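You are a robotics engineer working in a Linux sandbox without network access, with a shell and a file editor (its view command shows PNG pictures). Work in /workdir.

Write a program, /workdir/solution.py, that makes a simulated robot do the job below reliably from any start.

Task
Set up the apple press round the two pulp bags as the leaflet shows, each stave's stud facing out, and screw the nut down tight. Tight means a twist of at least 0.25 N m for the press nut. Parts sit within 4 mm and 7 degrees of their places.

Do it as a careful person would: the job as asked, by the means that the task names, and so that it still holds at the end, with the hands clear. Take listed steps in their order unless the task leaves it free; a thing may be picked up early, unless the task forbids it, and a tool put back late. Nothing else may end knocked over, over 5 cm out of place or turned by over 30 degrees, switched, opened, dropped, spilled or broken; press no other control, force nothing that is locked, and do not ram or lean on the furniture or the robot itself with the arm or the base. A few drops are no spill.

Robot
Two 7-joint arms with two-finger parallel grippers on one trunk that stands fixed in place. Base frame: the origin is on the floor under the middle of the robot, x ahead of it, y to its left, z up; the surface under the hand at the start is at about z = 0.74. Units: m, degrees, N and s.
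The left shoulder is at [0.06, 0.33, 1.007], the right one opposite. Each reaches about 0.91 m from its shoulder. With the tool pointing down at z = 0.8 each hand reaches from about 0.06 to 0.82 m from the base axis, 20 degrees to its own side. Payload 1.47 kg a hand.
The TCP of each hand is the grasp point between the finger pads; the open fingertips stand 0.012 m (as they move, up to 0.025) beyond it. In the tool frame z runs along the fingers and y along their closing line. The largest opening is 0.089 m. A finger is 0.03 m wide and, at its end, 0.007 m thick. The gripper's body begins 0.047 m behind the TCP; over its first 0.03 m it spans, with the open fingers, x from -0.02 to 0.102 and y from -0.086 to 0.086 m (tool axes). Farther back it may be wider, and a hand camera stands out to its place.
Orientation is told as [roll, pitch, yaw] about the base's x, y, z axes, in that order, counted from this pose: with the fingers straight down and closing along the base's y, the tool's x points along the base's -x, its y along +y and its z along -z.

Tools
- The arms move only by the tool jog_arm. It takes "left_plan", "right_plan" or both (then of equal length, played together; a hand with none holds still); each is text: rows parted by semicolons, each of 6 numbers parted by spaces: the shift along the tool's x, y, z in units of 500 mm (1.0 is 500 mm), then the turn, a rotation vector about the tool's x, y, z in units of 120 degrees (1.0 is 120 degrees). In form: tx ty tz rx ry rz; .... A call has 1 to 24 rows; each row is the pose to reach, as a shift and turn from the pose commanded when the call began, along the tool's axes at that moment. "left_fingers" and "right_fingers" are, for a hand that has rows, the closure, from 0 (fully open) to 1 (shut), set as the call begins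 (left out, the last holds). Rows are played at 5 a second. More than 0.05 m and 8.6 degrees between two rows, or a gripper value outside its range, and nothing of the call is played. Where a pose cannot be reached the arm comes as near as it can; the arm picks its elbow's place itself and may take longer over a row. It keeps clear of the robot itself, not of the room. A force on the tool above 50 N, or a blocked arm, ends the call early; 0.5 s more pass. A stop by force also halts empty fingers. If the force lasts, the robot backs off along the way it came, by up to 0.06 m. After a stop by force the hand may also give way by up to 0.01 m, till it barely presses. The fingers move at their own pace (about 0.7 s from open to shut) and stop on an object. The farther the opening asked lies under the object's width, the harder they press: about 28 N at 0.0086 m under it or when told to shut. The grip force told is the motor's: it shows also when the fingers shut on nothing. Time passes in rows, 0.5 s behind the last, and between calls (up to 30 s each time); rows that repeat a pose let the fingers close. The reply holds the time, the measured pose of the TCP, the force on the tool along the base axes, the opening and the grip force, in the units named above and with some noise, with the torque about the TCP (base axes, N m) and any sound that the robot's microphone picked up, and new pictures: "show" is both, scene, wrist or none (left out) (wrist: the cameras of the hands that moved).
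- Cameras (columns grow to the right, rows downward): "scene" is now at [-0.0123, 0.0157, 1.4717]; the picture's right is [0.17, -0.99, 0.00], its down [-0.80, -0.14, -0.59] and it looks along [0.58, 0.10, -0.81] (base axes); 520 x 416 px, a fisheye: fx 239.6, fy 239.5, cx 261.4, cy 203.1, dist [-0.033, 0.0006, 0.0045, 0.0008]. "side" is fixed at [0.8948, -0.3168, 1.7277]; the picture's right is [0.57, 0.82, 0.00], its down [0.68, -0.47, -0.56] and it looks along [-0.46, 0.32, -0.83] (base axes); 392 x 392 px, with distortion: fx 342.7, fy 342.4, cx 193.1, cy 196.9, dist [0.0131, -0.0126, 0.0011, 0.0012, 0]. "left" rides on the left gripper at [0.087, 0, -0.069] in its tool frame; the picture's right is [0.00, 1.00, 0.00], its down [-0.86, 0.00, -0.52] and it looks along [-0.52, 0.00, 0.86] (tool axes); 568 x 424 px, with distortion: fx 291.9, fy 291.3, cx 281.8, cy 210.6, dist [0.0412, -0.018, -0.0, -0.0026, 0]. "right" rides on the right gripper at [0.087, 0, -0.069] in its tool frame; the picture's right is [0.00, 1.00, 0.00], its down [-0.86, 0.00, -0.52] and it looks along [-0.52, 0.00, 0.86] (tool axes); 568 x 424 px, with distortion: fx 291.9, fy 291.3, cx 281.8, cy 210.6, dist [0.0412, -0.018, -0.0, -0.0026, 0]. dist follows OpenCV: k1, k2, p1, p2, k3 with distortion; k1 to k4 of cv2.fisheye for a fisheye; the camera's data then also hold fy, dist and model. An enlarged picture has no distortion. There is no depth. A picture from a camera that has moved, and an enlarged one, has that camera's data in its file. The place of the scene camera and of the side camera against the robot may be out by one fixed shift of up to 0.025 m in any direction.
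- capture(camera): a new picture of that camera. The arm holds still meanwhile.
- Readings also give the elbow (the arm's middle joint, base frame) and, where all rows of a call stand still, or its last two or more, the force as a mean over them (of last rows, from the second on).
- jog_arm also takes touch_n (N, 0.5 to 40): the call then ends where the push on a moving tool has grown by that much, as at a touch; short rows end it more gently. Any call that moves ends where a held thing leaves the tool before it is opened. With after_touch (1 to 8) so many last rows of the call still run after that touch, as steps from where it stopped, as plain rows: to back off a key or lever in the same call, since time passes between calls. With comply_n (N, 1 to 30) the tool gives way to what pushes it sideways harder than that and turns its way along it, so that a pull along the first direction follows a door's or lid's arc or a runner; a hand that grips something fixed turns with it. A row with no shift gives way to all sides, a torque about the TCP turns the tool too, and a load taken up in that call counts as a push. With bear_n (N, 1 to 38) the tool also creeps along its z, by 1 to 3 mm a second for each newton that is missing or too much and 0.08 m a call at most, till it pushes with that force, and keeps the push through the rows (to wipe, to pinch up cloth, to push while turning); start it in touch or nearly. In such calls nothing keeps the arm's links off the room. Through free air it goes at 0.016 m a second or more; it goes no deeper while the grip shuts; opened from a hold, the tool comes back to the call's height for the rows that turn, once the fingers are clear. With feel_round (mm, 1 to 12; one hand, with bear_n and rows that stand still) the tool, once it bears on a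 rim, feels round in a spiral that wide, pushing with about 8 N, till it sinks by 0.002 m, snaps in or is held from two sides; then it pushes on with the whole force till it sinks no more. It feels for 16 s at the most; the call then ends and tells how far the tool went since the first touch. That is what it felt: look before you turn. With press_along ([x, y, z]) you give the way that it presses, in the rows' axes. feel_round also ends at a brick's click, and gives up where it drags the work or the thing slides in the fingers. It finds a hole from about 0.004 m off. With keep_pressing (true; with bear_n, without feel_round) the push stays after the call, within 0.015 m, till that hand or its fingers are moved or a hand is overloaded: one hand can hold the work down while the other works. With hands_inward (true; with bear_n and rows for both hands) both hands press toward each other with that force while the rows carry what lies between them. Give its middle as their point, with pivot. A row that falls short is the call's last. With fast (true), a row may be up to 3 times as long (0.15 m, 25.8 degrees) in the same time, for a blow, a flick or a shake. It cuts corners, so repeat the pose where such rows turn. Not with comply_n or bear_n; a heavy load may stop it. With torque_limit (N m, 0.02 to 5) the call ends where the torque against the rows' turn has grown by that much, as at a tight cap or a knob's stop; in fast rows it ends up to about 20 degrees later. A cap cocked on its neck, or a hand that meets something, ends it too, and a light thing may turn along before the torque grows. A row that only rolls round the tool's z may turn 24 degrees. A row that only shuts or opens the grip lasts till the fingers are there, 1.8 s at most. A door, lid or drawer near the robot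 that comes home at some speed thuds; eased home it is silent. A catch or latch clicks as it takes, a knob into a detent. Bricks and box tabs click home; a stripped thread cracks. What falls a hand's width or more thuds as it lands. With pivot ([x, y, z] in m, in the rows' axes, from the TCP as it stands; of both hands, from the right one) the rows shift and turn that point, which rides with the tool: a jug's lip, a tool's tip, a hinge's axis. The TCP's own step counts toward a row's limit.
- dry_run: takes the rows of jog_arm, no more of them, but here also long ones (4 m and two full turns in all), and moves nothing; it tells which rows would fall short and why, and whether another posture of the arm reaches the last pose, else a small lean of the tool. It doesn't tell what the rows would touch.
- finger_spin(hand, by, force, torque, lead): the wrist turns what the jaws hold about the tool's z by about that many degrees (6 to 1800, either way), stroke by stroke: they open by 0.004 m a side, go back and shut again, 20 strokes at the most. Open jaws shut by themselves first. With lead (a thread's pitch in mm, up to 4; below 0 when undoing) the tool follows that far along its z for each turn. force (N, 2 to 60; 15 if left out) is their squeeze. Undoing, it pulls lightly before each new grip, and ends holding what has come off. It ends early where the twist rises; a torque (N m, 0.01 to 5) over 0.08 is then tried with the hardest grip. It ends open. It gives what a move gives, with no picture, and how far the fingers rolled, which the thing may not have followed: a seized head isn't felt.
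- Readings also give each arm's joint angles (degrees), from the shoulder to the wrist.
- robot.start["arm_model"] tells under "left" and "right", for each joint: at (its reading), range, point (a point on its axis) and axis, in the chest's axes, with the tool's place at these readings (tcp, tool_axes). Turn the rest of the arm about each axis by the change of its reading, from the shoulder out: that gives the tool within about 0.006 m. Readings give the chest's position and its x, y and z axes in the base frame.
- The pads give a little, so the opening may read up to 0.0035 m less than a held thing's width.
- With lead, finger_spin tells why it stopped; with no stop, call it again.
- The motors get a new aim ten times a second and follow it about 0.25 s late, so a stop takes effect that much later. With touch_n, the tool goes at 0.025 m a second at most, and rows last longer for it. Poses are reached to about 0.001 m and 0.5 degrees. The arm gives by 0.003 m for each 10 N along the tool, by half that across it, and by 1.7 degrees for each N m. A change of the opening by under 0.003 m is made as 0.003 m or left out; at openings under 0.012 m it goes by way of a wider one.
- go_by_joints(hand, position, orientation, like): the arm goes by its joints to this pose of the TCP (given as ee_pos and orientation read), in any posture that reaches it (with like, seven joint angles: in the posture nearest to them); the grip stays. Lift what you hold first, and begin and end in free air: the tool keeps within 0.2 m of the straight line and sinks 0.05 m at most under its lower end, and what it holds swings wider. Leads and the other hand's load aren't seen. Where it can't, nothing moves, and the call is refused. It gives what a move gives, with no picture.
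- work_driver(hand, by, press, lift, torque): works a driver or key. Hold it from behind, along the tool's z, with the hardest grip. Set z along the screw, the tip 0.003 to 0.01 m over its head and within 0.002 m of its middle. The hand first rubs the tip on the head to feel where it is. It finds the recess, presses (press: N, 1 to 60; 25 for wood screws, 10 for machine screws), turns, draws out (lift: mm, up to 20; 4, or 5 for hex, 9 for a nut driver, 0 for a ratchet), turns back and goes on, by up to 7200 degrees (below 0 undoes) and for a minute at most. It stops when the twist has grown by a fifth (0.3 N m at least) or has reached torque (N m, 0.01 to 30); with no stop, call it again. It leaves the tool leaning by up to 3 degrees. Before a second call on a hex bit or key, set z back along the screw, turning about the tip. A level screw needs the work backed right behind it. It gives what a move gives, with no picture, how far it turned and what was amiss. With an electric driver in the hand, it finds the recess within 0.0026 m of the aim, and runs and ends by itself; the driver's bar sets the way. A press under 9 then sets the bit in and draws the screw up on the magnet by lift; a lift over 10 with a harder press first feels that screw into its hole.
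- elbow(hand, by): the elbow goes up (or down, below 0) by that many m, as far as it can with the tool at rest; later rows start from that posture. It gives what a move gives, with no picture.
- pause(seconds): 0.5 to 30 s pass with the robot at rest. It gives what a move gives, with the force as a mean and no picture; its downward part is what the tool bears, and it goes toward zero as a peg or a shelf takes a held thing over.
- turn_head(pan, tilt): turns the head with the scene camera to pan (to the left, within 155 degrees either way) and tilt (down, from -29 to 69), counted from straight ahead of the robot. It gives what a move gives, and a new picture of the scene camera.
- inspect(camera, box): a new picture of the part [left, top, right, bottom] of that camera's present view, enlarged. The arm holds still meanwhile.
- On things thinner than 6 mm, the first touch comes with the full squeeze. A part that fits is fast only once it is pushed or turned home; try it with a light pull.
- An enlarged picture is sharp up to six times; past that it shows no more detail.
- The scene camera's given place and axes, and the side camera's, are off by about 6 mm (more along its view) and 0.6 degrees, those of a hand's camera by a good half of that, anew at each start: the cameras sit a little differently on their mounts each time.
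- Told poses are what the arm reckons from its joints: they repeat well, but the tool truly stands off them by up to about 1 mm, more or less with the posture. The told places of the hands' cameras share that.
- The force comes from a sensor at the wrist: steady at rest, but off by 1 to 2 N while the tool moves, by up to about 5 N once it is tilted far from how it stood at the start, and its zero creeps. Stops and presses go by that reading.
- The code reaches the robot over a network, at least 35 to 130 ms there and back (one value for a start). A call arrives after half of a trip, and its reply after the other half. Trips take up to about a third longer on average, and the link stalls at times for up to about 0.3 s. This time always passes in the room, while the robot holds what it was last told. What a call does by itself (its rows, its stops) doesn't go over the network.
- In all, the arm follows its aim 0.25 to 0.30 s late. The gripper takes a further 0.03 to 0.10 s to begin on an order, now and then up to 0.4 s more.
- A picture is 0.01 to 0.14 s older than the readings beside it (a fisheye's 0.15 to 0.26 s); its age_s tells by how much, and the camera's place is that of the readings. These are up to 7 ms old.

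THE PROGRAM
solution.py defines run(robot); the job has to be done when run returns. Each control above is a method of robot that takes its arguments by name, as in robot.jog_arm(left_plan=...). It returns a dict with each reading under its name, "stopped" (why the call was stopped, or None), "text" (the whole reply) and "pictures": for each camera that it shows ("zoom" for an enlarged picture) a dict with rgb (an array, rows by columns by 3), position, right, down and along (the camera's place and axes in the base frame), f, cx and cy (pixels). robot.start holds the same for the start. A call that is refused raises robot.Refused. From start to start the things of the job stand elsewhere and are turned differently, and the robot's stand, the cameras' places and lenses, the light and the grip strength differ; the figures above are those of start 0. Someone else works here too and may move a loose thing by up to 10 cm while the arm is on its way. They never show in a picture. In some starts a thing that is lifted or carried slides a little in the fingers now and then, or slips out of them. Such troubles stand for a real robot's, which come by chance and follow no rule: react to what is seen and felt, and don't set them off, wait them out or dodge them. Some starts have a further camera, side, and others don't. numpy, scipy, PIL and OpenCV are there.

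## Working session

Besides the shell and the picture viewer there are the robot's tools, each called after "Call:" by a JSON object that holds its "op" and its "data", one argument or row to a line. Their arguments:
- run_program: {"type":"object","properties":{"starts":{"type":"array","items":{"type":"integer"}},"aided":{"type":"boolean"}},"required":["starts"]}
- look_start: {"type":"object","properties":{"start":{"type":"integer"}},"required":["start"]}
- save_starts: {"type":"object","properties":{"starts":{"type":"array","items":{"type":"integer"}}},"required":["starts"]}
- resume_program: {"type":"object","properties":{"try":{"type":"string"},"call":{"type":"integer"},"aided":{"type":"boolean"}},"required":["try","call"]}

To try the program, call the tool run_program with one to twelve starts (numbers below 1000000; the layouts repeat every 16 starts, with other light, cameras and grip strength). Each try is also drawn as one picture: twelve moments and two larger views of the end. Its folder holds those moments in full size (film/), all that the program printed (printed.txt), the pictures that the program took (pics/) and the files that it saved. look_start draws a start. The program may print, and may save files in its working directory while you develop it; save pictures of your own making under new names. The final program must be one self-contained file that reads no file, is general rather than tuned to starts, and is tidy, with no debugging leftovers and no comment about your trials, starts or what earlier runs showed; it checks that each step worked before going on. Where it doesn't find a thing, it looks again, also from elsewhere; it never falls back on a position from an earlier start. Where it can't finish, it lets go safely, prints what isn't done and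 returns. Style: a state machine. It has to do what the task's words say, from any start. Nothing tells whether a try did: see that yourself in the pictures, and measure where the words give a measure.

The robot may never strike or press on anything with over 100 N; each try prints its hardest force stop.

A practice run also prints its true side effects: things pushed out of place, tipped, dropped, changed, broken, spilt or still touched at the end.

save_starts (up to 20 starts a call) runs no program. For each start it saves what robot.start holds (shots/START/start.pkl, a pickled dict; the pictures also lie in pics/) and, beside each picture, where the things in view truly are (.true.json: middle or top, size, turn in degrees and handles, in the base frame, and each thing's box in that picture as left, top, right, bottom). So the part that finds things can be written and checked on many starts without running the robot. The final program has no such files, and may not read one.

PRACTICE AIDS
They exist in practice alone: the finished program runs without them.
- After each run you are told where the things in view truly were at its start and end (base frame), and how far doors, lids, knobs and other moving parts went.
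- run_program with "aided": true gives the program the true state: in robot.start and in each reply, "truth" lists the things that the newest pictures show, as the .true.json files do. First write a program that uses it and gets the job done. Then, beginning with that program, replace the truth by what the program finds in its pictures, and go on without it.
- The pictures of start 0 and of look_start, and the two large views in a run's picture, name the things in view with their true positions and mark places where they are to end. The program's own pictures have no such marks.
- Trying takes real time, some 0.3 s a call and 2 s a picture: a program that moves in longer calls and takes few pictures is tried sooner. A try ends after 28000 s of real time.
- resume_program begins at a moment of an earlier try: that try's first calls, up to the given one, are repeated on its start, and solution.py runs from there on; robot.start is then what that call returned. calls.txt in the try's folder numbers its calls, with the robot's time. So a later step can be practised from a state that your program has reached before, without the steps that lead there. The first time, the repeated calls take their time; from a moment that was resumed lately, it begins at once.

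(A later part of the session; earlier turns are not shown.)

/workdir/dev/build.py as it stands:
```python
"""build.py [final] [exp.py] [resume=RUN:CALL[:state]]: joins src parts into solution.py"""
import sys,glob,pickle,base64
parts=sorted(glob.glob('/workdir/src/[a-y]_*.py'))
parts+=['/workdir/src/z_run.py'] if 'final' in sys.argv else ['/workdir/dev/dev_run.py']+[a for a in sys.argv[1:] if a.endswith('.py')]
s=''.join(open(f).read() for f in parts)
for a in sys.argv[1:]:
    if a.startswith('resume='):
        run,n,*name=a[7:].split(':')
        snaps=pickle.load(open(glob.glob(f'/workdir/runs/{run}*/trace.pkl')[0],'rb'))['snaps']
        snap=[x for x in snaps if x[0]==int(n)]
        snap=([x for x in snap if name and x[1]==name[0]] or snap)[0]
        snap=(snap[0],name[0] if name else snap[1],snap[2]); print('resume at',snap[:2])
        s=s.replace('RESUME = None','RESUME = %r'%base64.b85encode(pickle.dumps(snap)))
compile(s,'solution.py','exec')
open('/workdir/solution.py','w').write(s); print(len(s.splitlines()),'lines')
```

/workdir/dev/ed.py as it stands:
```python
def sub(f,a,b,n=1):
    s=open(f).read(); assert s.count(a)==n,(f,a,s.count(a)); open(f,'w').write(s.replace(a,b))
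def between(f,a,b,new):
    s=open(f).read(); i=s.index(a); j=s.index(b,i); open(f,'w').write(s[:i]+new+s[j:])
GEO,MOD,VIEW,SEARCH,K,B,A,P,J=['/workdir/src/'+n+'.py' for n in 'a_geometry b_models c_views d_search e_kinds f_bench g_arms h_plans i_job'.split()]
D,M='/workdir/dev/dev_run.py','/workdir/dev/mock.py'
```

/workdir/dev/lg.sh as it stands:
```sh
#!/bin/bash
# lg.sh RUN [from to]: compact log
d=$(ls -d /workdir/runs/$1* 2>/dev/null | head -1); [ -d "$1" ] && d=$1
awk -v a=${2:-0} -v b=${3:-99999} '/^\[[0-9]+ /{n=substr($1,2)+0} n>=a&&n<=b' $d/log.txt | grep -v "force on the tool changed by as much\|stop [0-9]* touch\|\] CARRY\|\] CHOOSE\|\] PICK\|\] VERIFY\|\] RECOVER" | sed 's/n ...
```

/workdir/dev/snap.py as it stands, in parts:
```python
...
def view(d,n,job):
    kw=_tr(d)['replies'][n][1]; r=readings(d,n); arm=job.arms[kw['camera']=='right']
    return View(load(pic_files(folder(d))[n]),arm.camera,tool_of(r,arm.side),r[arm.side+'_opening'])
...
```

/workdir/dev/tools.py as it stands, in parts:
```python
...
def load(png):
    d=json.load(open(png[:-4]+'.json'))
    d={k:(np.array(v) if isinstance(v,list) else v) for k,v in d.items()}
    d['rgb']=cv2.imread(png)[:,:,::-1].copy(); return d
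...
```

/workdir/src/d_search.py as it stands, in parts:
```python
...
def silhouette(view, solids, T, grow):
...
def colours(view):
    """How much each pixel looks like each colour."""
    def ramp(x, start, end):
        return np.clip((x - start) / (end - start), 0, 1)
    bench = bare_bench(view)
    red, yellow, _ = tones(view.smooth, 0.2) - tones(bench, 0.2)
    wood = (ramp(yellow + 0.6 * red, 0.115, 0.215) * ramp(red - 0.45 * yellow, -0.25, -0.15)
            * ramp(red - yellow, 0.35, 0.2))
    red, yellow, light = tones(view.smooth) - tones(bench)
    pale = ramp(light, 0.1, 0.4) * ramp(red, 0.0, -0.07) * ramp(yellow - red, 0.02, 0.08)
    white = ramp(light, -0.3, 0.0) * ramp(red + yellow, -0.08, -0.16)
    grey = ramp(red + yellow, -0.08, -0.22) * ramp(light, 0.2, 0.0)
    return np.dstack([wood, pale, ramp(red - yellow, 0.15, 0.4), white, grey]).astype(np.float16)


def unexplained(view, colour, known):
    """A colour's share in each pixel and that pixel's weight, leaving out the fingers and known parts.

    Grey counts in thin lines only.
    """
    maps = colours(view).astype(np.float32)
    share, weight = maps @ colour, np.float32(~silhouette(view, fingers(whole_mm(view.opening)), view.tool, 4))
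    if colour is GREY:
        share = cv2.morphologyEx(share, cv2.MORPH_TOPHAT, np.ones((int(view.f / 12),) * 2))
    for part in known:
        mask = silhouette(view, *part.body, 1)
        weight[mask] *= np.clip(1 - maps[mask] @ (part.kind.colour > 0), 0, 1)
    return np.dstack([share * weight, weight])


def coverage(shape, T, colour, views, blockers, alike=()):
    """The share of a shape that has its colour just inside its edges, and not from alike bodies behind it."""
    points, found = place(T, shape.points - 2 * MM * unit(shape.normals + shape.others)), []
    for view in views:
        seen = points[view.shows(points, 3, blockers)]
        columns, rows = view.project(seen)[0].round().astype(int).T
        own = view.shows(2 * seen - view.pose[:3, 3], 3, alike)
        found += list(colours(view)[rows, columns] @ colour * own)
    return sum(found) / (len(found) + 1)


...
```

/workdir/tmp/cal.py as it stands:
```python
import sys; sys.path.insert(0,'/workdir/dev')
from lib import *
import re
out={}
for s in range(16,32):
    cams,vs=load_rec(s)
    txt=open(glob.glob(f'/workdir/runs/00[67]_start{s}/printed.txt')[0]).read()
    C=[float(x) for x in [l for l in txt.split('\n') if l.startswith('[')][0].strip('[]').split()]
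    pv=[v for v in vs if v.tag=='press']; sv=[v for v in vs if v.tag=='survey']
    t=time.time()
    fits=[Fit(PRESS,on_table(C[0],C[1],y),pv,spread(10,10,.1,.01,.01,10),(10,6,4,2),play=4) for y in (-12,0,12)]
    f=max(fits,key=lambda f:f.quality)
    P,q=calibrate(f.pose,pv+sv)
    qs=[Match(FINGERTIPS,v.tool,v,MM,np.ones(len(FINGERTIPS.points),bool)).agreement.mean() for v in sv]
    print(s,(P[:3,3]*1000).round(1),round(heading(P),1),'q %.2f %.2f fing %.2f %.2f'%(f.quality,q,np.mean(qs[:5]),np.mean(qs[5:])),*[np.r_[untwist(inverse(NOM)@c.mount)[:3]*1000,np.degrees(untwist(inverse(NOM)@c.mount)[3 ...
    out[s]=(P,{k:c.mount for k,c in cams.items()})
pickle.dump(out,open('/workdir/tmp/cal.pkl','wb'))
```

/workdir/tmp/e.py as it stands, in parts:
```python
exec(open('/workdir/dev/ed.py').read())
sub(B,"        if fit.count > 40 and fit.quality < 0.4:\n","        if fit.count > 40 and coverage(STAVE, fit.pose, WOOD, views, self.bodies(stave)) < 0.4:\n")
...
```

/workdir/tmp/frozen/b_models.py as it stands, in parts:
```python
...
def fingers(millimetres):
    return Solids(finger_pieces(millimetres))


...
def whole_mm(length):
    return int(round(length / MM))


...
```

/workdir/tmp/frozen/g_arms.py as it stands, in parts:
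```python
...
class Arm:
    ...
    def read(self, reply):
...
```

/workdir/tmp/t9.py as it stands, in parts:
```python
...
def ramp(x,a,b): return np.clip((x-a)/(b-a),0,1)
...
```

```bash
cd /workdir && cat > tmp/e1.py <<'E'
exec(open('/workdir/dev/ed.py').read())
sub(SEARCH,"pale = ramp(light, 0.1, 0.4) * ramp(red, 0.0, -0.07) * ramp(yellow - red, 0.02, 0.08)","pale = ramp(light, -0.2, 0.1) * ramp(red, 0.01, -0.05) * ramp(yellow - red, 0.025, 0.085)")
sub(SEARCH,"""    share, weight = maps @ colour, np.float32(~silhouette(view, fingers(whole_mm(view.opening)), view.tool, 4))
""","""    share = np.minimum(maps @ colour, 1)
    weight = np.float32(~silhouette(view, fingers(whole_mm(view.opening)), view.tool, 4))
""")
sub(SEARCH,"found += list(colours(view)[rows, columns] @ colour * own)","found += list(np.minimum(colours(view)[rows, columns] @ colour, 1) * own)")
E
python3 tmp/e1.py && python3 dev/build.py && cat dev/cal.py dev/lib.py | head -80; wc -l tmp/surveys.txt; (time (echo 041_start313 047_start492 037_start213 032_start109 032_start110 030_start1 047_start470 047_start446 | OMP_NUM_THREADS=1 xargs -P 2 -n 1 python3 dev/bench.py)) 2>&1
```

```text
2626 lines
exec(open('/workdir/dev/snap.py').read())
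def load_cal(run):
    tr=_tr(run); R=tr['replies']
    n1=[x for x in tr['snaps'] if x[1]=='choose'][0][0]; sn=[x for x in tr['snaps'] if x[1]=='calibrate' and x[0]<n1][-1]
    job=thaw(sn[2],None)
    vs=[view(run,n,job) for n in range(sn[0]+1,n1+1) if R[n][0]=='inspect']+[view(run,n,job) for n in range(sn[0]+1,n1+1) if R[n][0]=='capture']
    return job,vs
import glob, sys, pickle, json, time
sys.path.insert(0,'/workdir/dev')
for f in sorted(glob.glob(__import__('os').environ.get('SRC','/workdir/src')+'/[a-y]_*.py')): exec(compile(open(f).read(),f,'exec'))
from tools import save, grid, load
R0=np.diag([-1.,1,-1])
def tool_of(r,side): return pose(Rotation.from_euler('xyz',r[side+'_orientation'],degrees=True).as_matrix()@R0,r[side+'_ee_pos'])
NOM=pose(np.array([[0,1,0],[-0.8556,0,-0.5176],[-0.5176,0,0.8556]]).T,[0.087,0,-0.069])
def told_of(p): return pose(Rotation.from_matrix(np.column_stack([p['right'],p['down'],p['along']])).as_matrix(),p['position'])
def load_rec(s):
    rec=pickle.load(open(glob.glob(f'/workdir/runs/00[67]_start{s}/rec.pkl')[0],'rb'))
    cams={}; vs=[]
    for r in rec:
        T=told_of(r['pic'])@inverse(NOM)
        if r['side'] not in cams: cams[r['side']]=Camera(r['pic'],T)
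        v=View(r['pic'],cams[r['side']],T,0.0889); v.side=r['side']; v.tag=r['tag']; vs.append(v)
    return cams,vs
def truth(s):
    th={}
    for f in glob.glob(f'/workdir/shots/{s%16}/pics/*.true.json'):
        for t in json.load(open(f))['things']: th[(t['name'],tuple(t['centre']))]=t
    return list(th.values())
def draw(im,view,shape,T,col=(0,255,255),scale=1,blockers=(),r=1.0):
    ok=visible_edges(shape,T,view,blockers)
    for p in view.project(place(T,shape.points[ok]))[0]:
        p=(p+.5)*scale-.5
        cv2.circle(im,(int(p[0]*16),int(p[1]*16)),int(16*r),col,-1,cv2.LINE_AA,4)
    return im
def load_cal(s):
    cal=pickle.load(open('/workdir/tmp/cal.pkl','rb'))
    cams,vs=load_rec(s)
    for k in cams: cams[k].mount=cal[s][1][k]
    return cal[s][0],cams,vs
def onz(v,uv,z):
    d=v.pose[:3,:3]@np.r_[(np.array(uv,float)-v.centre)/v.f,1]; e=v.pose[:3,3]
    return e+d*(z-e[2])/d[2]
def tri(vs,uvs):
    M=np.zeros((3,3));b=np.zeros(3)
    for v,uv in zip(vs,uvs):
        d=unit(v.pose[:3,:3]@np.r_[(np.array(uv,float)-v.centre)/v.f,1]);Q=np.eye(3)-np.outer(d,d);M+=Q;b+=Q@v.pose[:3,3]
    P=np.linalg.solve(M,b); return P,np.array([np.linalg.norm(v.project(P)[0]-uv) for v,uv in zip(vs,uvs)])
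def crop(v,P,half,scale):
    u=v.project(np.array(P))[0].round().astype(int)
    M=np.array([[scale,0,(half-u[0]+.5)*scale-.5],[0,scale,(half-u[1]+.5)*scale-.5]],float)
    return cv2.warpAffine(v.rgb,M,(2*half*scale,2*half*scale),flags=cv2.INTER_CUBIC),M
def cropdraw(v,P,half,scale,items,r=1.0):
    im,M=crop(v,P,half,scale)
    for shape,T in items:
        ok=visible_edges(shape,T,v,())
        for p in v.project(place(T,shape.points[ok]))[0]:
            p=M@np.r_[p,1]; cv2.circle(im,(int(p[0]*16),int(p[1]*16)),int(16*r),(0,255,255),-1,cv2.LINE_AA,4)
    return im
def edges_of(*pieces): return joined(*[hull_edges(p) for p in pieces])
def pfit(build,p0,Ts,viewsets,names=None,reaches=(4,3,2,1.5,1,1),step=3.0,allowed=None,prior=5.0,blockers=None):
    """build(p)->(pieces,edges); poses Ts (one per view set) and parameters fitted together"""
    p=np.array(p0,float); Ts=list(Ts); n=len(p)
    allowed=spread(5,5,.01,.001,.001,5) if allowed is None else allowed
    for reach in reaches:
        pcs,ed=build(p); sh=Shape(pcs,ed,step)
        cnt=[len(spaced(a,b,step)) for a,b,_,_ in ed]
        def pts(q): return np.vstack([a+(np.arange(c)[:,None]+.5)/c*(b-a) for (a,b,_,_),c in zip(build(q)[1],cnt)])*MM
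        D=np.stack([(pts(p+0.01*e)-sh.points)/0.01 for e in np.eye(n)],-1)
        ms=[];maps=[]
        for k,(T,vs) in enumerate(zip(Ts,viewsets)):
            for v in vs:
                seen=visible_edges(sh,T,v,blockers[k] if blockers else ())
                if seen.sum()<4: continue
                m=Match(sh,T,v,reach*MM,seen)
                rows=np.zeros((len(m.gaps),n+6*len(Ts)))
                rows[:,:n]=np.einsum('ni,nij->nj',m.rows[:,:3],D[seen]); rows[:,n+6*k:n+6*k+6]=m.rows
                m.rows=rows; ms.append(m); maps.append(np.eye(rows.shape[1]))
        x=d=solve_matches(ms,maps,np.r_[np.full(n,prior),np.tile(allowed,len(Ts))],np.zeros(n+6*len(Ts)))
        p+=x[:n]; Ts=[T@twist(x[n+6*k:n+6*k+6]) for k,T in enumerate(Ts)]
    print(dict(zip(names or range(n),p.round(2).tolist())),'doubt',d[:n].round(2),'q %.2f'%np.concatenate([m.agreement for m in ms]).mean())
72 tmp/surveys.txt
047 492 39s OFF stave [ 527. -389.  797.] 8 | bag 66/94 stav 54/71
041 313 64s MISSING washer 1 | bag 66/63 nut 69/100 stav 77/47 bag 64/70 hoop 66/57 stav 69/82 stav 66/79
037 213 33s | bag 61/64 bag 62/54 half 68/79
032 110 19s | bag 68/93 bag 68/84
030 1 32s | bag 61/93 bag 67/94
032 109 67s | bag 65/72 bag 65/70 stav 77/43 rack 78/49 hoop 61/60
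047 470 26s | bag 69/82 hoop 68/61
047 446 31s | bag 68/93 bag 67/86 stav 68/62 half 69/89

real	2m49.487s
user	5m23.210s
sys	0m1.394s
```

```bash
cd /workdir && W=220 bash dev/lg.sh 041_start313 1 25; cat dev/snap.py; python3 - <<'E'
import pickle,glob
import numpy as np
for f in glob.glob('/workdir/tmp/found_*start*.pkl'):
    st=int(f.split('start')[1][:-4])
    if st%16==313%16: print(f,[(n,(T[:3,3]*1000).round()) for n,T in pickle.load(open(f,'rb')) if n in('washer','nut','tray')])
E
```

```text
[7 t=11,2] CALIBRATE 
 calibrate 0.837 [535.55 -50.6 740.43] 0.012 [0.4 -1.1 0.2 0.1 0.1 0.1] [-0. 3.9 4.7 -0.1 -0.2 0.3]
 found press:1 leafl:1 rack:2 bag:0 tray:1 bridg:1 hoop:1 washe:0 nut:1 half :1 stave:8 MISSING bag,washer,half plate,stave
"""helpers to look into a snapshot: job=snap('tmp/mock/16',66,'seat')"""
import sys,os; sys.path.insert(0,'/workdir/dev')
exec(compile(open('/workdir/dev/lib.py').read(),'/workdir/dev/lib.py','exec'))
exec(compile(open('/workdir/dev/dev_run.py').read(),'/workdir/dev/dev_run.py','exec'))
def note(*a): print(*[round(float(x),3) if isinstance(x,(float,np.floating)) else x for x in a])
def folder(d): return d if os.path.isdir(d) else glob.glob(f'/workdir/runs/{d}*')[0]
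def trace(d): return pickle.load(open(folder(d)+'/trace.pkl','rb'))
def snap(d,n,name=None):
    sn=[x for x in trace(d)['snaps'] if x[0]==n and name in (None,x[1])][0]
    return thaw(sn[2],None)
from tools import pic_files
@functools.cache
def _tr(d): return trace(d)
def readings(d,n):
    R=_tr(d)['replies']
    while 'left_opening' not in R[n][2]: n-=1
    return R[n][2]
def view(d,n,job):
    kw=_tr(d)['replies'][n][1]; r=readings(d,n); arm=job.arms[kw['camera']=='right']
    return View(load(pic_files(folder(d))[n]),arm.camera,tool_of(r,arm.side),r[arm.side+'_opening'])
def over(v,items,k=2,r=1.,blockers=()):
    im=cv2.resize(v.rgb,None,fx=k,fy=k,interpolation=cv2.INTER_CUBIC)
    for i,(sh,T) in enumerate(items): draw(im,v,sh,T,[(0,255,255),(0,255,0),(255,0,255)][i%3],k,blockers,r)
    return im
/workdir/tmp/found_041_start313.pkl [('tray', array([433., 224., 740.])), ('nut', array([ 331., -429.,  740.]))]
/workdir/tmp/found_032_start105.pkl [('tray', array([433., 225., 739.])), ('nut', array([ 331., -428.,  740.]))]
```

```bash
cd /workdir && W=200 bash dev/lg.sh 032_start105 1 400 | grep -n "found\|washer" | head; W=200 bash dev/lg.sh 041_start313 1 2000 | grep -n "found" | head; cat dev/lg.sh
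```

```text
3: found press:1 leafl:1 rack:2 bag:0 tray:1 bridg:1 hoop:1 washe:0 nut:1 half :1 stave:8 MISSING bag,washer,half plate,stave
9: found press:1 leafl:1 rack:2 bag:1 tray:1 bridg:1 hoop:1 washe:0 nut:1 half :2 stave:8 MISSING bag,washer,stave
26: found press:1 leafl:1 rack:2 bag:2 tray:1 bridg:1 hoop:1 washe:0 nut:1 half :2 stave:8 MISSING washer,stave
62: REFUSED go_by_joints it found no way there; nothing moved
84: REFUSED go_by_joints it found no way there; nothing moved
115: REFUSED go_by_joints it found no way there; nothing moved
132: REFUSED go_by_joints it found no way there; nothing moved
176: REFUSED go_by_joints it found no way there; nothing moved
186: found press:1 leafl:1 rack:2 bag:2 tray:1 bridg:1 hoop:1 washe:1 nut:1 half :1 stave:8 MISSING half plate,stave
190: found press:1 leafl:1 rack:2 bag:2 tray:1 bridg:1 hoop:1 washe:1 nut:1 half :2 stave:9 MISSING stave
#!/bin/bash
# lg.sh RUN [from to]: compact log
d=$(ls -d /workdir/runs/$1* 2>/dev/null | head -1); [ -d "$1" ] && d=$1
awk -v a=${2:-0} -v b=${3:-99999} '/^\[[0-9]+ /{n=substr($1,2)+0} n>=a&&n<=b' $d/log.txt | grep -v "force on the tool changed by as much\|stop [0-9]* touch\|\] CARRY\|\] CHOOSE\|\] PICK\|\] VERIFY\|\] RECOVER" | sed 's/np.float64//g; s/  */ /g; s/\[ /[/g; s/ c 0.0 n/ n/; s/ cpu=/,/; s/ opening / o/' | cut -c1-${W:-170}
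```

```bash
cd /workdir && (cat tmp/surveys.txt | OMP_NUM_THREADS=1 xargs -P 2 -n 3 python3 dev/bench.py > tmp/benchall.out 2>&1 &) ; cat src/g_arms.py
```

```text
# ---------------------------------------------------------------- the arms

DOWN = pose(np.diag([-1.0, 1.0, -1.0]))
DETOURS = sorted(itertools.product((0, -0.1, -0.2, 0.1), (0, -0.12, 0.12), (0.0, 0.06, 0.14, 0.24)), key=np.linalg.norm)
SIDEWAYS = level(circle(1, 8), 0)
# How a part may have moved in the fingers: slid, turned about the pads' middle, or been caught askew.
SLIDES = np.array([0, 5, 10]) * MM
TWISTS = [shift(0, 0, 15 * MM) @ turn(Y, a) @ shift(0, 0, -15 * MM)
          for a in (0, 4, -4, 8, -8, 13, -13, 20, -20, 29, -29)]
ASKEW = [shift(x * MM, 0, z * MM) @ turn(Z, a) for x in (0, -5, 5) for z in (0, -6, 6) for a in (0, 14, -14, 28, -28)]
FREE, CRUISE = 25 * MM, TABLE + 0.09
EASY_REACH, FULL_REACH = 0.63, 0.645
GIVE = np.array([0, 0, 0.3 * MM, np.radians(1.7), np.radians(1.7), 0])


def points_down(tool, within):
    return -tool[2, 2] > np.cos(np.radians(within))


class NoWay(Setback):
    """An arm can't go where it is wanted, though it has touched nothing."""


class Chain:
    """An arm's kinematics, worked out for many postures at once (radians)."""

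    STIFFNESS = np.array([0.1, 0.1, 1, 0, 0.3, 0, 0.05])

    def __init__(self, start, side):
        model = start['arm_model'][side]
        chest = pose(np.transpose(start['chest axes']), start['chest position'])
        self.tool = chest @ pose(np.transpose(model['tool_axes']), model['tcp'])
        self.at, (self.low, self.high) = np.radians(model['at']), np.radians(model['range']).T
        self.points = np.vstack([place(chest, model['point']), self.tool[:3, 3]])
        self.axes = unit(np.array(model['axis']) @ chest[:3, :3].T)
        self.crosses = np.array([np.cross(np.eye(3), axis) for axis in self.axes])

    def forward(self, q):
        """The tool's poses, and a point on each joint's axis with that axis."""
        angle = (q - self.at)[..., None, None]
        turns = np.eye(3) + np.sin(angle) * self.crosses + (1 - np.cos(angle)) * (self.crosses @ self.crosses)
        tools = np.tile(shift(self.points[0]), (len(q), 1, 1))
        points, axes = np.empty((2, len(q), 7, 3))
        R, p = tools[:, :3, :3], tools[:, :3, 3]
        for j in range(7):
            points[:, j], axes[:, j] = p, R @ self.axes[j]
            R = R @ turns[:, j]
            p = p + R @ (self.points[j + 1] - self.points[j])
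        tools[:, :3, :3], tools[:, :3, 3] = R @ self.tool[:3, :3], p
        return tools, points, axes

    def crowding(self, q):
        """How far each joint is inside the margin at its range's ends, with its sign."""
        return np.maximum(0, q - self.high + 0.45) - np.maximum(0, self.low + 0.45 - q)

    def strain(self, q):
        return (self.STIFFNESS * q ** 2 + 20 * self.crowding(q) ** 2).sum(-1)

    def solve(self, goals, q, steps=30, easily=True):
        """Postures near q for the goals, and whether they reach them; easily means with the wrist near and high."""
        for step in range(steps):
            tools, points, axes = self.forward(q)
            spin = Rotation.from_matrix(goals[:, :3, :3] @ tools[:, :3, :3].transpose(0, 2, 1)).as_rotvec()
            miss = np.hstack([goals[:, :3, 3] - tools[:, :3, 3], 0.3 * spin])
            rates = np.concatenate([np.cross(axes, tools[:, None, :3, 3] - points), 0.3 * axes], 2)
            late = step >= steps - 6
            ease = (0 if late else -0.3) * (self.STIFFNESS * q + 5 * self.crowding(q))
            square = rates.transpose(0, 2, 1) @ rates + (1e-5 if late else 1e-3) * np.eye(6)
            wanted = miss - np.einsum('nj,njk->nk', ease, rates)
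            change = ease + (rates @ np.linalg.solve(square, wanted[..., None]))[..., 0]
            q = q + change / np.maximum(1, abs(change).max(1, keepdims=True) / 0.4)
            q = np.clip(q, self.low + 0.05, self.high - 0.05)
        span = np.linalg.norm(points[:, 5] - points[:, 1], axis=1)
        within = (span < EASY_REACH) & (points[:, 5, 2] > tools[:, 2, 3]) if easily else span < FULL_REACH
        return q, within & (np.linalg.norm(miss, axis=1) < MM)

    def postures(self, goals, near):
        """For each goal the best posture and its cost, which is infinite where it is out of reach."""
        goals = np.array(goals).reshape(-1, 4, 4)
        wrist = goals[:, :3, 3] - 0.2 * goals[:, :3, 2] - self.points[0]
        seeds = np.tile([[0, 0, 0, 1.7, 0, 1.4, roll] for roll in (-2.0, 0, 2.0)] + [near], (len(goals), 1, 1))
        seeds[:, :3, 0] = self.axes[0, 2] * np.arctan2(wrist[:, 1:2], wrist[:, :1])
        q, reached = self.solve(np.repeat(goals, 4, 0), seeds.reshape(-1, 7))
        cost = np.where(reached, self.strain(q) + 0.15 * abs(q - near).max(1), np.inf).reshape(-1, 4)
        return q.reshape(-1, 4, 7)[np.arange(len(goals)), cost.argmin(1)], cost.min(1)

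    def bones(self, q):
        """Points along the middle of the arm from the shoulder to the wrist."""
        points = self.forward(q)[1][:, [1, 3, 4, 6]]
        share = np.arange(0, 1, 0.2)[:, None, None, None]
        return np.concatenate(points[:, :-1] * (1 - share) + points[:, 1:] * share, axis=1)


def line(start, goal, step=0.04, angle=7.5):
    """Poses in even steps on the straight way to the goal."""
    x = untwist(inverse(start) @ goal)
    count = int(max(np.linalg.norm(x[:3]) / step, np.degrees(np.linalg.norm(x[3:])) / angle)) + 1
    return [start @ twist(x * k / count) for k in range(1, count + 1)]


def paced(poses, step=0.045, angle=8.0):
    """Rows along a path that start and end gently."""
    lengths = [max(d / step, a / angle) for d, a in map(apart, poses, poses[1:])]
    marks = np.concatenate([[0], np.cumsum(lengths)])
    rows, done, pace = [], 0.0, 0.0
    while done < marks[-1] - 1e-9:
        pace = min(1.0, pace + 0.4, max(0.08, 0.6 * (marks[-1] - done)))
        done = min(done + pace, marks[-1])
        k = min(np.searchsorted(marks, done) - 1, len(lengths) - 1)
        rows.append(poses[k] @ twist(untwist(inverse(poses[k]) @ poses[k + 1]) * (done - marks[k]) / lengths[k]))
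    return rows + [poses[-1]]


def finely(poses, step=0.006):
    return [poses[0], *joined(*[line(a, b, step, 3) for a, b in zip(poses, poses[1:])])]


class Mover:
    """A gripper at some opening with what it carries, and the things that both have to keep off."""

    def __init__(self, opening, things, load=()):
        self.things, self.moving = things, [(gripper(whole_mm(opening)), np.eye(4)), *load]

    def room(self, tool, within, floor=TABLE):
        """The least room all round at a pose of the tool, up to `within`."""
        for solids, hold in self.moving:
            T = tool @ hold
            within = gap(solids, T, self.things, min(within, place(T, solids.corners)[:, 2].min() - floor))
        return within

    def is_free(self, tool):
        """Whether a pose is in free air, where the arm may move fast and by its joints."""
        return self.room(tool, FREE, CRUISE) >= FREE

    def is_clear(self, path, margin, growth=0.2, floor=TABLE):
        """Whether a path keeps the margin, or gains on the room at its ends where that is less."""
        ends = [(T[:3, 3], self.room(T, margin, floor)) for T in (path[0], path[-1])]
        for k in sorted(range(len(path)), key=lambda k: (k % 4 != 1, k)):
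            need = min(margin, *(room - MM + growth * np.linalg.norm(path[k][:3, 3] - at) for at, room in ends))
            if self.room(path[k], margin, floor) < need:
                return False
        return True

    def ways_out(self, T):
        """Ways from a pose into free air, the plainest first: straight up, or first some other way."""
        if self.is_free(T):
            yield [T]
        aslant = [unit(Z + aside * way) for aside in (0.35, 1, 8) for way in SIDEWAYS]
        for growth, ways in ((0.15, [Z, -T[:3, 2]]), (0, [Z, -T[:3, 2]]), (0.15, aslant), (0, aslant)):
            for way in ways:
                if not self.is_clear([*finely([T, shift(way * 0.024) @ T], 0.004), T], 0.003, growth):
                    continue
                for distance in (0,) if way is Z else (0.03, 0.05, 0.08):
                    bend = shift(way * distance) @ T
                    out = next(filter(self.is_free, (raised(bend, h) for h in np.arange(0, 0.23, 0.015))), None)
                    if out is not None and self.is_clear(finely([T, bend, out]), 0.003, growth):
                        yield [T, out] if way is Z else [T, bend, out]
                        break


class Arm:
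    """One arm with its gripper and camera. It plans its ways round what the bench knows of."""

    def __init__(self, robot, side, bench):
        self.robot, self.side, self.bench = robot, side, bench
        self.sign = 1 if side == 'left' else -1
        self.other = self.held = self.hold = self.width = None
        self.read(robot.start)
        self.chain, self.camera = Chain(robot.start, side), Camera(robot.start['pictures'][side], self.tool)
        self.home = self.camera.aimed((0.36, self.sign * 0.52, 1.17), (0.40, self.sign * 0.48, TABLE), 180)

    def read(self, reply):
        def reading(name):
            return np.array(reply[f'{self.side}_{name}'], float)
        axes = Rotation.from_euler('xyz', reading('orientation'), degrees=True).as_matrix()
        self.tool = pose(axes, reading('ee_pos')) @ DOWN
        self.joints = np.radians(reading('joint angles'))
        self.opening, self.wrench = float(reading('opening')), np.append(reading('contact_force'), reading('moment'))
        if self.held:
            self.held.pose = self.tool @ self.hold

    def take(self, part, width):
        self.held, self.hold, self.width = part, inverse(self.tool) @ part.pose, width

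    def grips(self, width):
        return width - 4.5 * MM < self.opening < width + 3.5 * MM

    def call(self, control, **arguments):
        try:
            reply = getattr(self.robot, control)(**arguments)
        except self.robot.Refused as refusal:
            raise NoWay(f'{control} was refused: {refusal}') from refusal
        self.read(reply)
        self.other.read(reply)
        for arm in (self, self.other):
            if arm.held and arm.opening < 4 * MM:
                lost, arm.held = arm.held, None
                self.bench.parts.remove(lost)
                raise Setback(f'the {lost.kind.name} left the {arm.side} hand')
        return reply

    def play(self, rows, opening=None, **options):
        """Plays poses as rows; tells why they were stopped, if they were."""
        if opening is not None:
            options[f'{self.side}_fingers'] = float(np.clip(1 - opening / FULL_OPENING, 0, 1))
        base = self.tool
        for first in range(0, len(rows), 24):
            steps = [untwist(inverse(base) @ row) / np.repeat([0.5, np.radians(120)], 3)
                     for row in rows[first:first + 24]]
            options[f'{self.side}_plan'] = ';'.join(' '.join(f'{v:.6f}' for v in step) for step in steps)
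            stopped = self.call('jog_arm', **options)['stopped']
            if stopped:
                return stopped
            base = rows[first + len(steps) - 1]
        return None

    def check_free(self, stopped):
        if stopped:
            raise Setback(f'the {self.side} arm was stopped ({stopped})')

    def move(self, *goals, speed=0.2, **options):
        """Moves on straight lines through the goals, in free air."""
        speed = min(speed, self.held.kind.speed) if self.held else speed
        self.check_free(self.play(paced([self.tool, *goals], speed / 5), **options))
        if apart(self.tool, goals[-1])[0] > 6 * MM:
            raise NoWay(f'the {self.side} arm fell short')

    def feel(self, goal, force, step=5 * MM, via=()):
        """Moves slowly towards the goal; tells whether it touched something on the way."""
        legs = itertools.pairwise([self.tool, *via, goal])
        return bool(self.play(joined(*[line(a, b, step, 2) for a, b in legs]), touch_n=force))

    def fingers(self, opening):
        self.play([self.tool], opening)

    def picture(self, target=None, radius=None):
        """A picture of everything in sight, or an enlarged one of a ball round the target."""
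        if target is None:
            taken = self.robot.capture(camera=self.side)['pictures'][self.side]
        else:
            window = self.camera.window(self.tool, target, radius)
            taken = self.robot.inspect(camera=self.side, box=window)['pictures']['zoom']
        return View(taken, self.camera, self.tool, self.opening)

    @property
    def body(self):
        return gripper(whole_mm(self.opening)), self.tool

    def mover(self, opening=None):
        things = self.bench.bodies(self.held) + [self.other.body]
        load = [(self.held.shape, self.hold)] if self.held else []
        return Mover(self.opening if opening is None else opening, things, load)

    def link_room(self, postures, other_posture):
        """The links' room to spare from the things on the bench and, if its posture is given, the other arm."""
        bones = self.chain.bones(postures).reshape(-1, 3)
        rooms = [solids.nearest(place(inverse(T), bones), 0.08) - 0.08
                 for solids, T in self.bench.bodies(self.held, self.other.held)]
        if other_posture is not None:
            tools = self.chain.forward(postures)[0]
            hands = np.vstack([tools[:, :3, 3] - 0.08 * tools[:, :3, 2], bones])
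            other_bones = self.other.chain.bones(other_posture[None])[0]
            rooms.append(np.linalg.norm(hands[:, None] - other_bones, axis=2).min() - 0.15)
        return min([bones[:, 2].min() - CRUISE, *rooms])

    def links_are_free(self, posture, other_posture=None):
        return self.link_room(posture[None], other_posture) >= 0

    def trace(self, poses, posture, easily=False):
        """The posture in which the arm ends if it follows the poses from the given one; None if it can't."""
        for T in poses:
            (posture,), (reached,) = self.chain.solve(T[None], posture[None], 6, easily)
            if not reached:
                return None
        return posture

    def way_out(self, mover, T, posture, easily=True):
        """The first of a mover's ways out that the arm can follow, with its last posture."""
        for way in itertools.islice(mover.ways_out(T), 24):
            if (last := self.trace(way[1:], posture, easily)) is not None:
                return way, last
        return None

    def can_swing(self, mover, first, last):
        """Whether the even way between two postures is clear, and within the bounds that go_by_joints keeps."""
        postures = np.linspace(first, last, int(abs(last - first).max() / 0.05) + 2)
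        path, points, _ = self.chain.forward(postures)
        ends, wrist = path[[0, -1], :3, 3], points[:, 5, 2]
        off_line = np.linalg.norm(path[:, :3, 3] - np.linspace(*ends, len(path)), axis=1).max()
        if off_line > 0.19 or path[:, 2, 3].min() < ends[:, 2].min() - 0.045:
            return False
        if wrist.min() < min(ends[:, 2].min(), wrist[0]) - 0.015:
            return False
        least = min(0, *(self.link_room(end[None], self.other.joints) for end in (first, last))) - 3 * MM
        return (self.link_room(postures, self.other.joints) > max(least, -0.04)
                and mover.is_clear(path, FREE - 2 * MM, 0, CRUISE))

    def route(self, goal, posture):
        """Legs to the goal: a pose each, with a posture where the arm is to go by its joints."""
        mover = self.mover()
        if mover.room(goal, MM) < MM or self.link_room(posture[None], self.other.joints) < -0.02:
            return None
        if abs(posture - self.joints).max() < 0.3 and apart(self.tool, goal)[0] < 0.1:
            if mover.is_clear(finely([self.tool, goal]), 0.012):
                return [(goal, None)]
        leave, arrive = (self.way_out(mover, *end, easily=False) for end in ((self.tool, self.joints), (goal, posture)))
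        if not leave or not arrive:
            return None
        vias = self.vias(mover, leave[1], arrive[1])
        if vias is None:
            return None
        way_out, way_in = ([(T, None) for T in way] for way in (leave[0][1:], arrive[0][-2::-1]))
        return [*way_out, *vias, (arrive[0][-1], arrive[1]), *way_in]

    def vias(self, mover, first, last):
        """Up to two poses, with their postures, by way of which the arm can swing between two postures."""
        if self.can_swing(mover, first, last):
            return []
        halfway = np.linspace(first, last, 9)[[4, 2, 6, 0, 8]]
        vias = np.array([shift(by) @ T for by in DETOURS for T in self.chain.forward(halfway)[0]])
        postures, reached = self.chain.solve(vias, np.tile(halfway, (len(DETOURS), 1)), 10)
        starts, ends = [], []
        for via in zip(vias[reached], postures[reached]):
            if mover.room(via[0], 0.04, CRUISE) >= 0.04 and self.links_are_free(via[1], self.other.joints):
                from_first, to_last = self.can_swing(mover, first, via[1]), self.can_swing(mover, via[1], last)
                if from_first and to_last:
                    return [via]
                starts += [via] if from_first else []
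                ends += [via] if to_last else []
        for one, two in itertools.product(starts[::len(starts) // 6 + 1], ends[::len(ends) // 6 + 1]):
            if self.can_swing(mover, one[1], two[1]):
                return [one, two]
        return None

    def swing(self, goal, posture):
        """Goes evenly by the joints to a posture.

        It takes the same way by rows where the robot refuses that, and with a load that has to go slowly.
        """
        if not self.held or self.held.kind.speed == np.inf:
            angles = Rotation.from_matrix((goal @ DOWN)[:3, :3]).as_euler('xyz', degrees=True)
            with contextlib.suppress(NoWay):
                reply = self.call('go_by_joints', hand=self.side, position=goal[:3, 3].tolist(),
                                  orientation=angles.tolist(), like=np.degrees(posture).tolist())
                return self.check_free(reply['stopped'])
        return self.move(*self.chain.forward(np.linspace(self.joints, posture, 30)[1:-1])[0], goal)

    def is_at(self, goal):
        distance, angle = apart(self.tool, goal)
        return distance < 2 * MM and angle < 1

    def follow(self, legs):
        for goal, posture in legs:
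            if posture is not None:
                self.swing(goal, posture)
            elif not self.is_at(goal):
                self.move(goal, speed=0.12)

    def travel(self, goals, costs=0.0, postures=None):
        """Goes to the easiest of the goals that it can get to, and returns its index."""
        if postures is None:
            postures, strains = self.chain.postures(goals, self.joints)
            costs = costs + strains
        costs = costs + np.zeros(len(goals))
        for k in np.argsort(costs)[:min(10, np.isfinite(costs).sum())]:
            with contextlib.suppress(NoWay):
                if postures[k] is not None and (legs := self.route(goals[k], postures[k])):
                    self.follow(legs)
                    return k
        raise NoWay(f'the {self.side} arm has no clear way')

    def leave(self):
        """Gets out into free air; by feel, upwards and towards the shoulder, where the known things leave no way."""
        with contextlib.suppress(NoWay):
            if found := self.way_out(self.mover(), self.tool, self.joints, easily=False):
                self.follow([(T, None) for T in found[0]])
                return
        inwards = unit(self.chain.points[1] - self.tool[:3, 3])
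        if self.feel(raised(self.tool, 0.05), 12) or self.feel(shift(0.05 * (inwards + Z)) @ self.tool, 12):
            raise Setback(f'the {self.side} hand is caught')

    def lift_inwards(self, distance):
        """Lifts the load aslant and away from the robot where there is room, to carry it well over the bench."""
        mover, bend = self.mover(), raised(self.tool, 0.015)
        for share, aside in itertools.product((1, 0.6), (0, 35, -35)):
            way = [bend, shift(share * distance * turn(Z, aside)[:3, 0] + 0.045 * Z) @ bend]
            if (mover.is_clear([*finely([self.tool, *way]), self.tool], 0.012, 0.15)
                    and self.trace(way, self.joints, easily=True) is not None):
                self.move(*way, speed=0.12)
                return

    def ease_in(self, way, opening):
        """Follows a way, by feel where the room gets scarce; tells how far short of its end it stopped."""
        mover, path = self.mover(opening), finely([self.tool, *way], 0.005)
        near = next((k for k, T in enumerate(path) if mover.room(T, 0.012) < 0.012), len(path) - 1)
        if near > 6:
            self.move(*path[1:near], opening=opening)
        elif abs(self.opening - opening) > 3 * MM:
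            self.fingers(opening)
        self.play(path[near * (near > 6):], touch_n=6)
        return apart(self.tool, way[-1])[0]

    def nudge(self, goal):
        """Makes a small move, and gives the force and the moment at rest."""
        self.play([goal] * 4)
        return self.wrench

    def settle(self, seat, weight):
        """Lowers the load in small steps on to the very middle of its seat, and lets it turn till that bears it."""
        unloaded = self.nudge(self.tool) + weight * np.append(Z, np.cross(seat[:3, 3] - self.tool[:3, 3], Z))
        height, touched = 8 * MM, False
        if self.feel(raised(seat, height + MM) @ inverse(self.hold), 3, 3 * MM):
            return False
        goal = raised(seat, height) @ inverse(self.hold)
        for step in range(36):
            load, off = self.nudge(goal) - unloaded, (self.held.pose - seat)[:3, 3]
            touched = touched or load[2] > -0.8 * weight
            if off[2] < -3 * MM:
                break
            if abs(load[2]) < 0.3 * weight and np.linalg.norm(load[3:5]) < 0.025 * weight:
                return True
            if touched:
                goal = self.tool @ twist(((GIVE * load).reshape(2, 3) @ self.tool[:3, :3]).ravel())
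            else:
                height -= MM * (height > 3.5 * MM or np.linalg.norm(off[:2]) < 0.5 * MM or step > 14)
                goal = raised(seat, height) @ inverse(self.hold)
        return False

    def push_upright(self, stave, side):
        """Pushes a seated stave's top with the flank of the shut fingers, from outside (side 1) or inside (-1)."""
        tips = stave.pose @ shift(side * 19.5 * MM, 0, STAVE_HALF - 7 * MM)
        ends = [backed(tips @ T @ DOWN, fingertip(0)) for T in turns(180)]
        starts = [shift(side * 12 * MM * stave.pose[:3, 0]) @ T for T in ends]
        self.leave()
        self.fingers(0)
        mover = Mover(0, self.bench.bodies(stave))
        blocked = [0 if mover.is_clear(finely(way), MM) and mover.room(way[0], MM) > 0 else np.inf
                   for way in zip(starts, ends)]
        k = self.travel([raised(T, 0.035) for T in starts], np.array(blocked))
        if not self.feel(starts[k], 4):
            self.feel(ends[k], 4, 2 * MM)
        self.move(raised(self.tool, 0.035), speed=0.08)

    def grip(self, part, width):
        """Shuts the fingers on a part, which leaves the other hand if that has it."""
        opening = self.opening
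        self.fingers(0)
        if not self.grips(width):
            self.fingers(opening)
            raise Setback(f'the {self.side} hand missed the {part.kind.name}')
        self.other.held = None
        self.take(part, width)

    def release(self, opening):
        self.held = None
        self.fingers(opening)

    def measure_load(self, *views):
        """Fits how the held part sits in the fingers, in which it may have slid or turned."""
        part, closing = self.held, abs(self.hold[1, :3])
        allowed = spread(*4 - 3.2 * closing, *1.5 + 7 * closing)
        blockers = self.bench.bodies(part) + [self.body] * (views[-1].camera is not self.camera)

        def fitted(guesses, allowed):
            return [Fit(part.shape, T, views, allowed, blockers=blockers, play=0.15) for T in guesses]
        fit, = fitted([part.pose], allowed)
        if fit.quality < part.kind.sure + 0.2:
            ways = [-Z] if points_down(self.tool, 25) else [-Z, self.tool[:3, 2]]
            slid = [shift(by * way) @ self.tool @ T @ self.hold for way in ways for by in SLIDES for T in TWISTS]
            fit = favouring(fit, fitted(slid, allowed), 0.08)
        if fit.quality < part.kind.sure + (0.2 if part.kind is STAVES and closing[1] > 0.8 else 0.05):
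            fit = favouring(fit, fitted([fit.pose @ change for change in ASKEW], spread(4, 4, 4, 8, 8, 8)), 0.1)
        if fit.quality < part.kind.sure - 0.1:
            raise Setback(f'the {part.kind.name} cannot be made out in the {self.side} hand')
        part.pose = fit.pose
        self.take(part, self.width)
        return fit

    @property
    def is_home(self):
        return apart(self.tool, self.home)[0] < 0.11

    def go_home(self):
        if not self.is_home:
            self.travel([self.home, raised(self.home, 0.08), shift(0.1, 0, 0) @ self.home], np.arange(3))

    def ready_to_look(self):
        self.other.go_home()
        if self.opening < FULL_OPENING - 3 * MM:
            self.leave()
            if self.mover(FULL_OPENING).room(self.tool, 5 * MM) < 5 * MM:
                self.go_home()
            self.fingers(FULL_OPENING)

    def aim(self, eye, target, yaw):
        """Brings the camera to a point, turned by about yaw; tells whether it could get there."""
        asides = np.array([0, 30, -30, 60, -60, 120, -120, 180])
        try:
            self.travel([self.camera.aimed(eye, target, yaw + aside) for aside in asides], abs(asides) / 20)
        except NoWay:
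            return False
        return True

    def look(self, target, sights, distance, costs=0.0):
        """Turns the camera to a target along any of the lines of sight, which point away from it."""
        eyes = [target + distance * unit(sight) for sight in sights]
        goals = [self.camera.aimed(eye, target, yaw) for eye in eyes for yaw in range(0, 360, 30)]
        mover = self.mover()
        blocked = [0 if mover.is_free(goal) else np.inf for goal in goals]
        return self.travel(goals, np.repeat(costs + np.zeros(len(sights)), 12) + blocked) // 12
```

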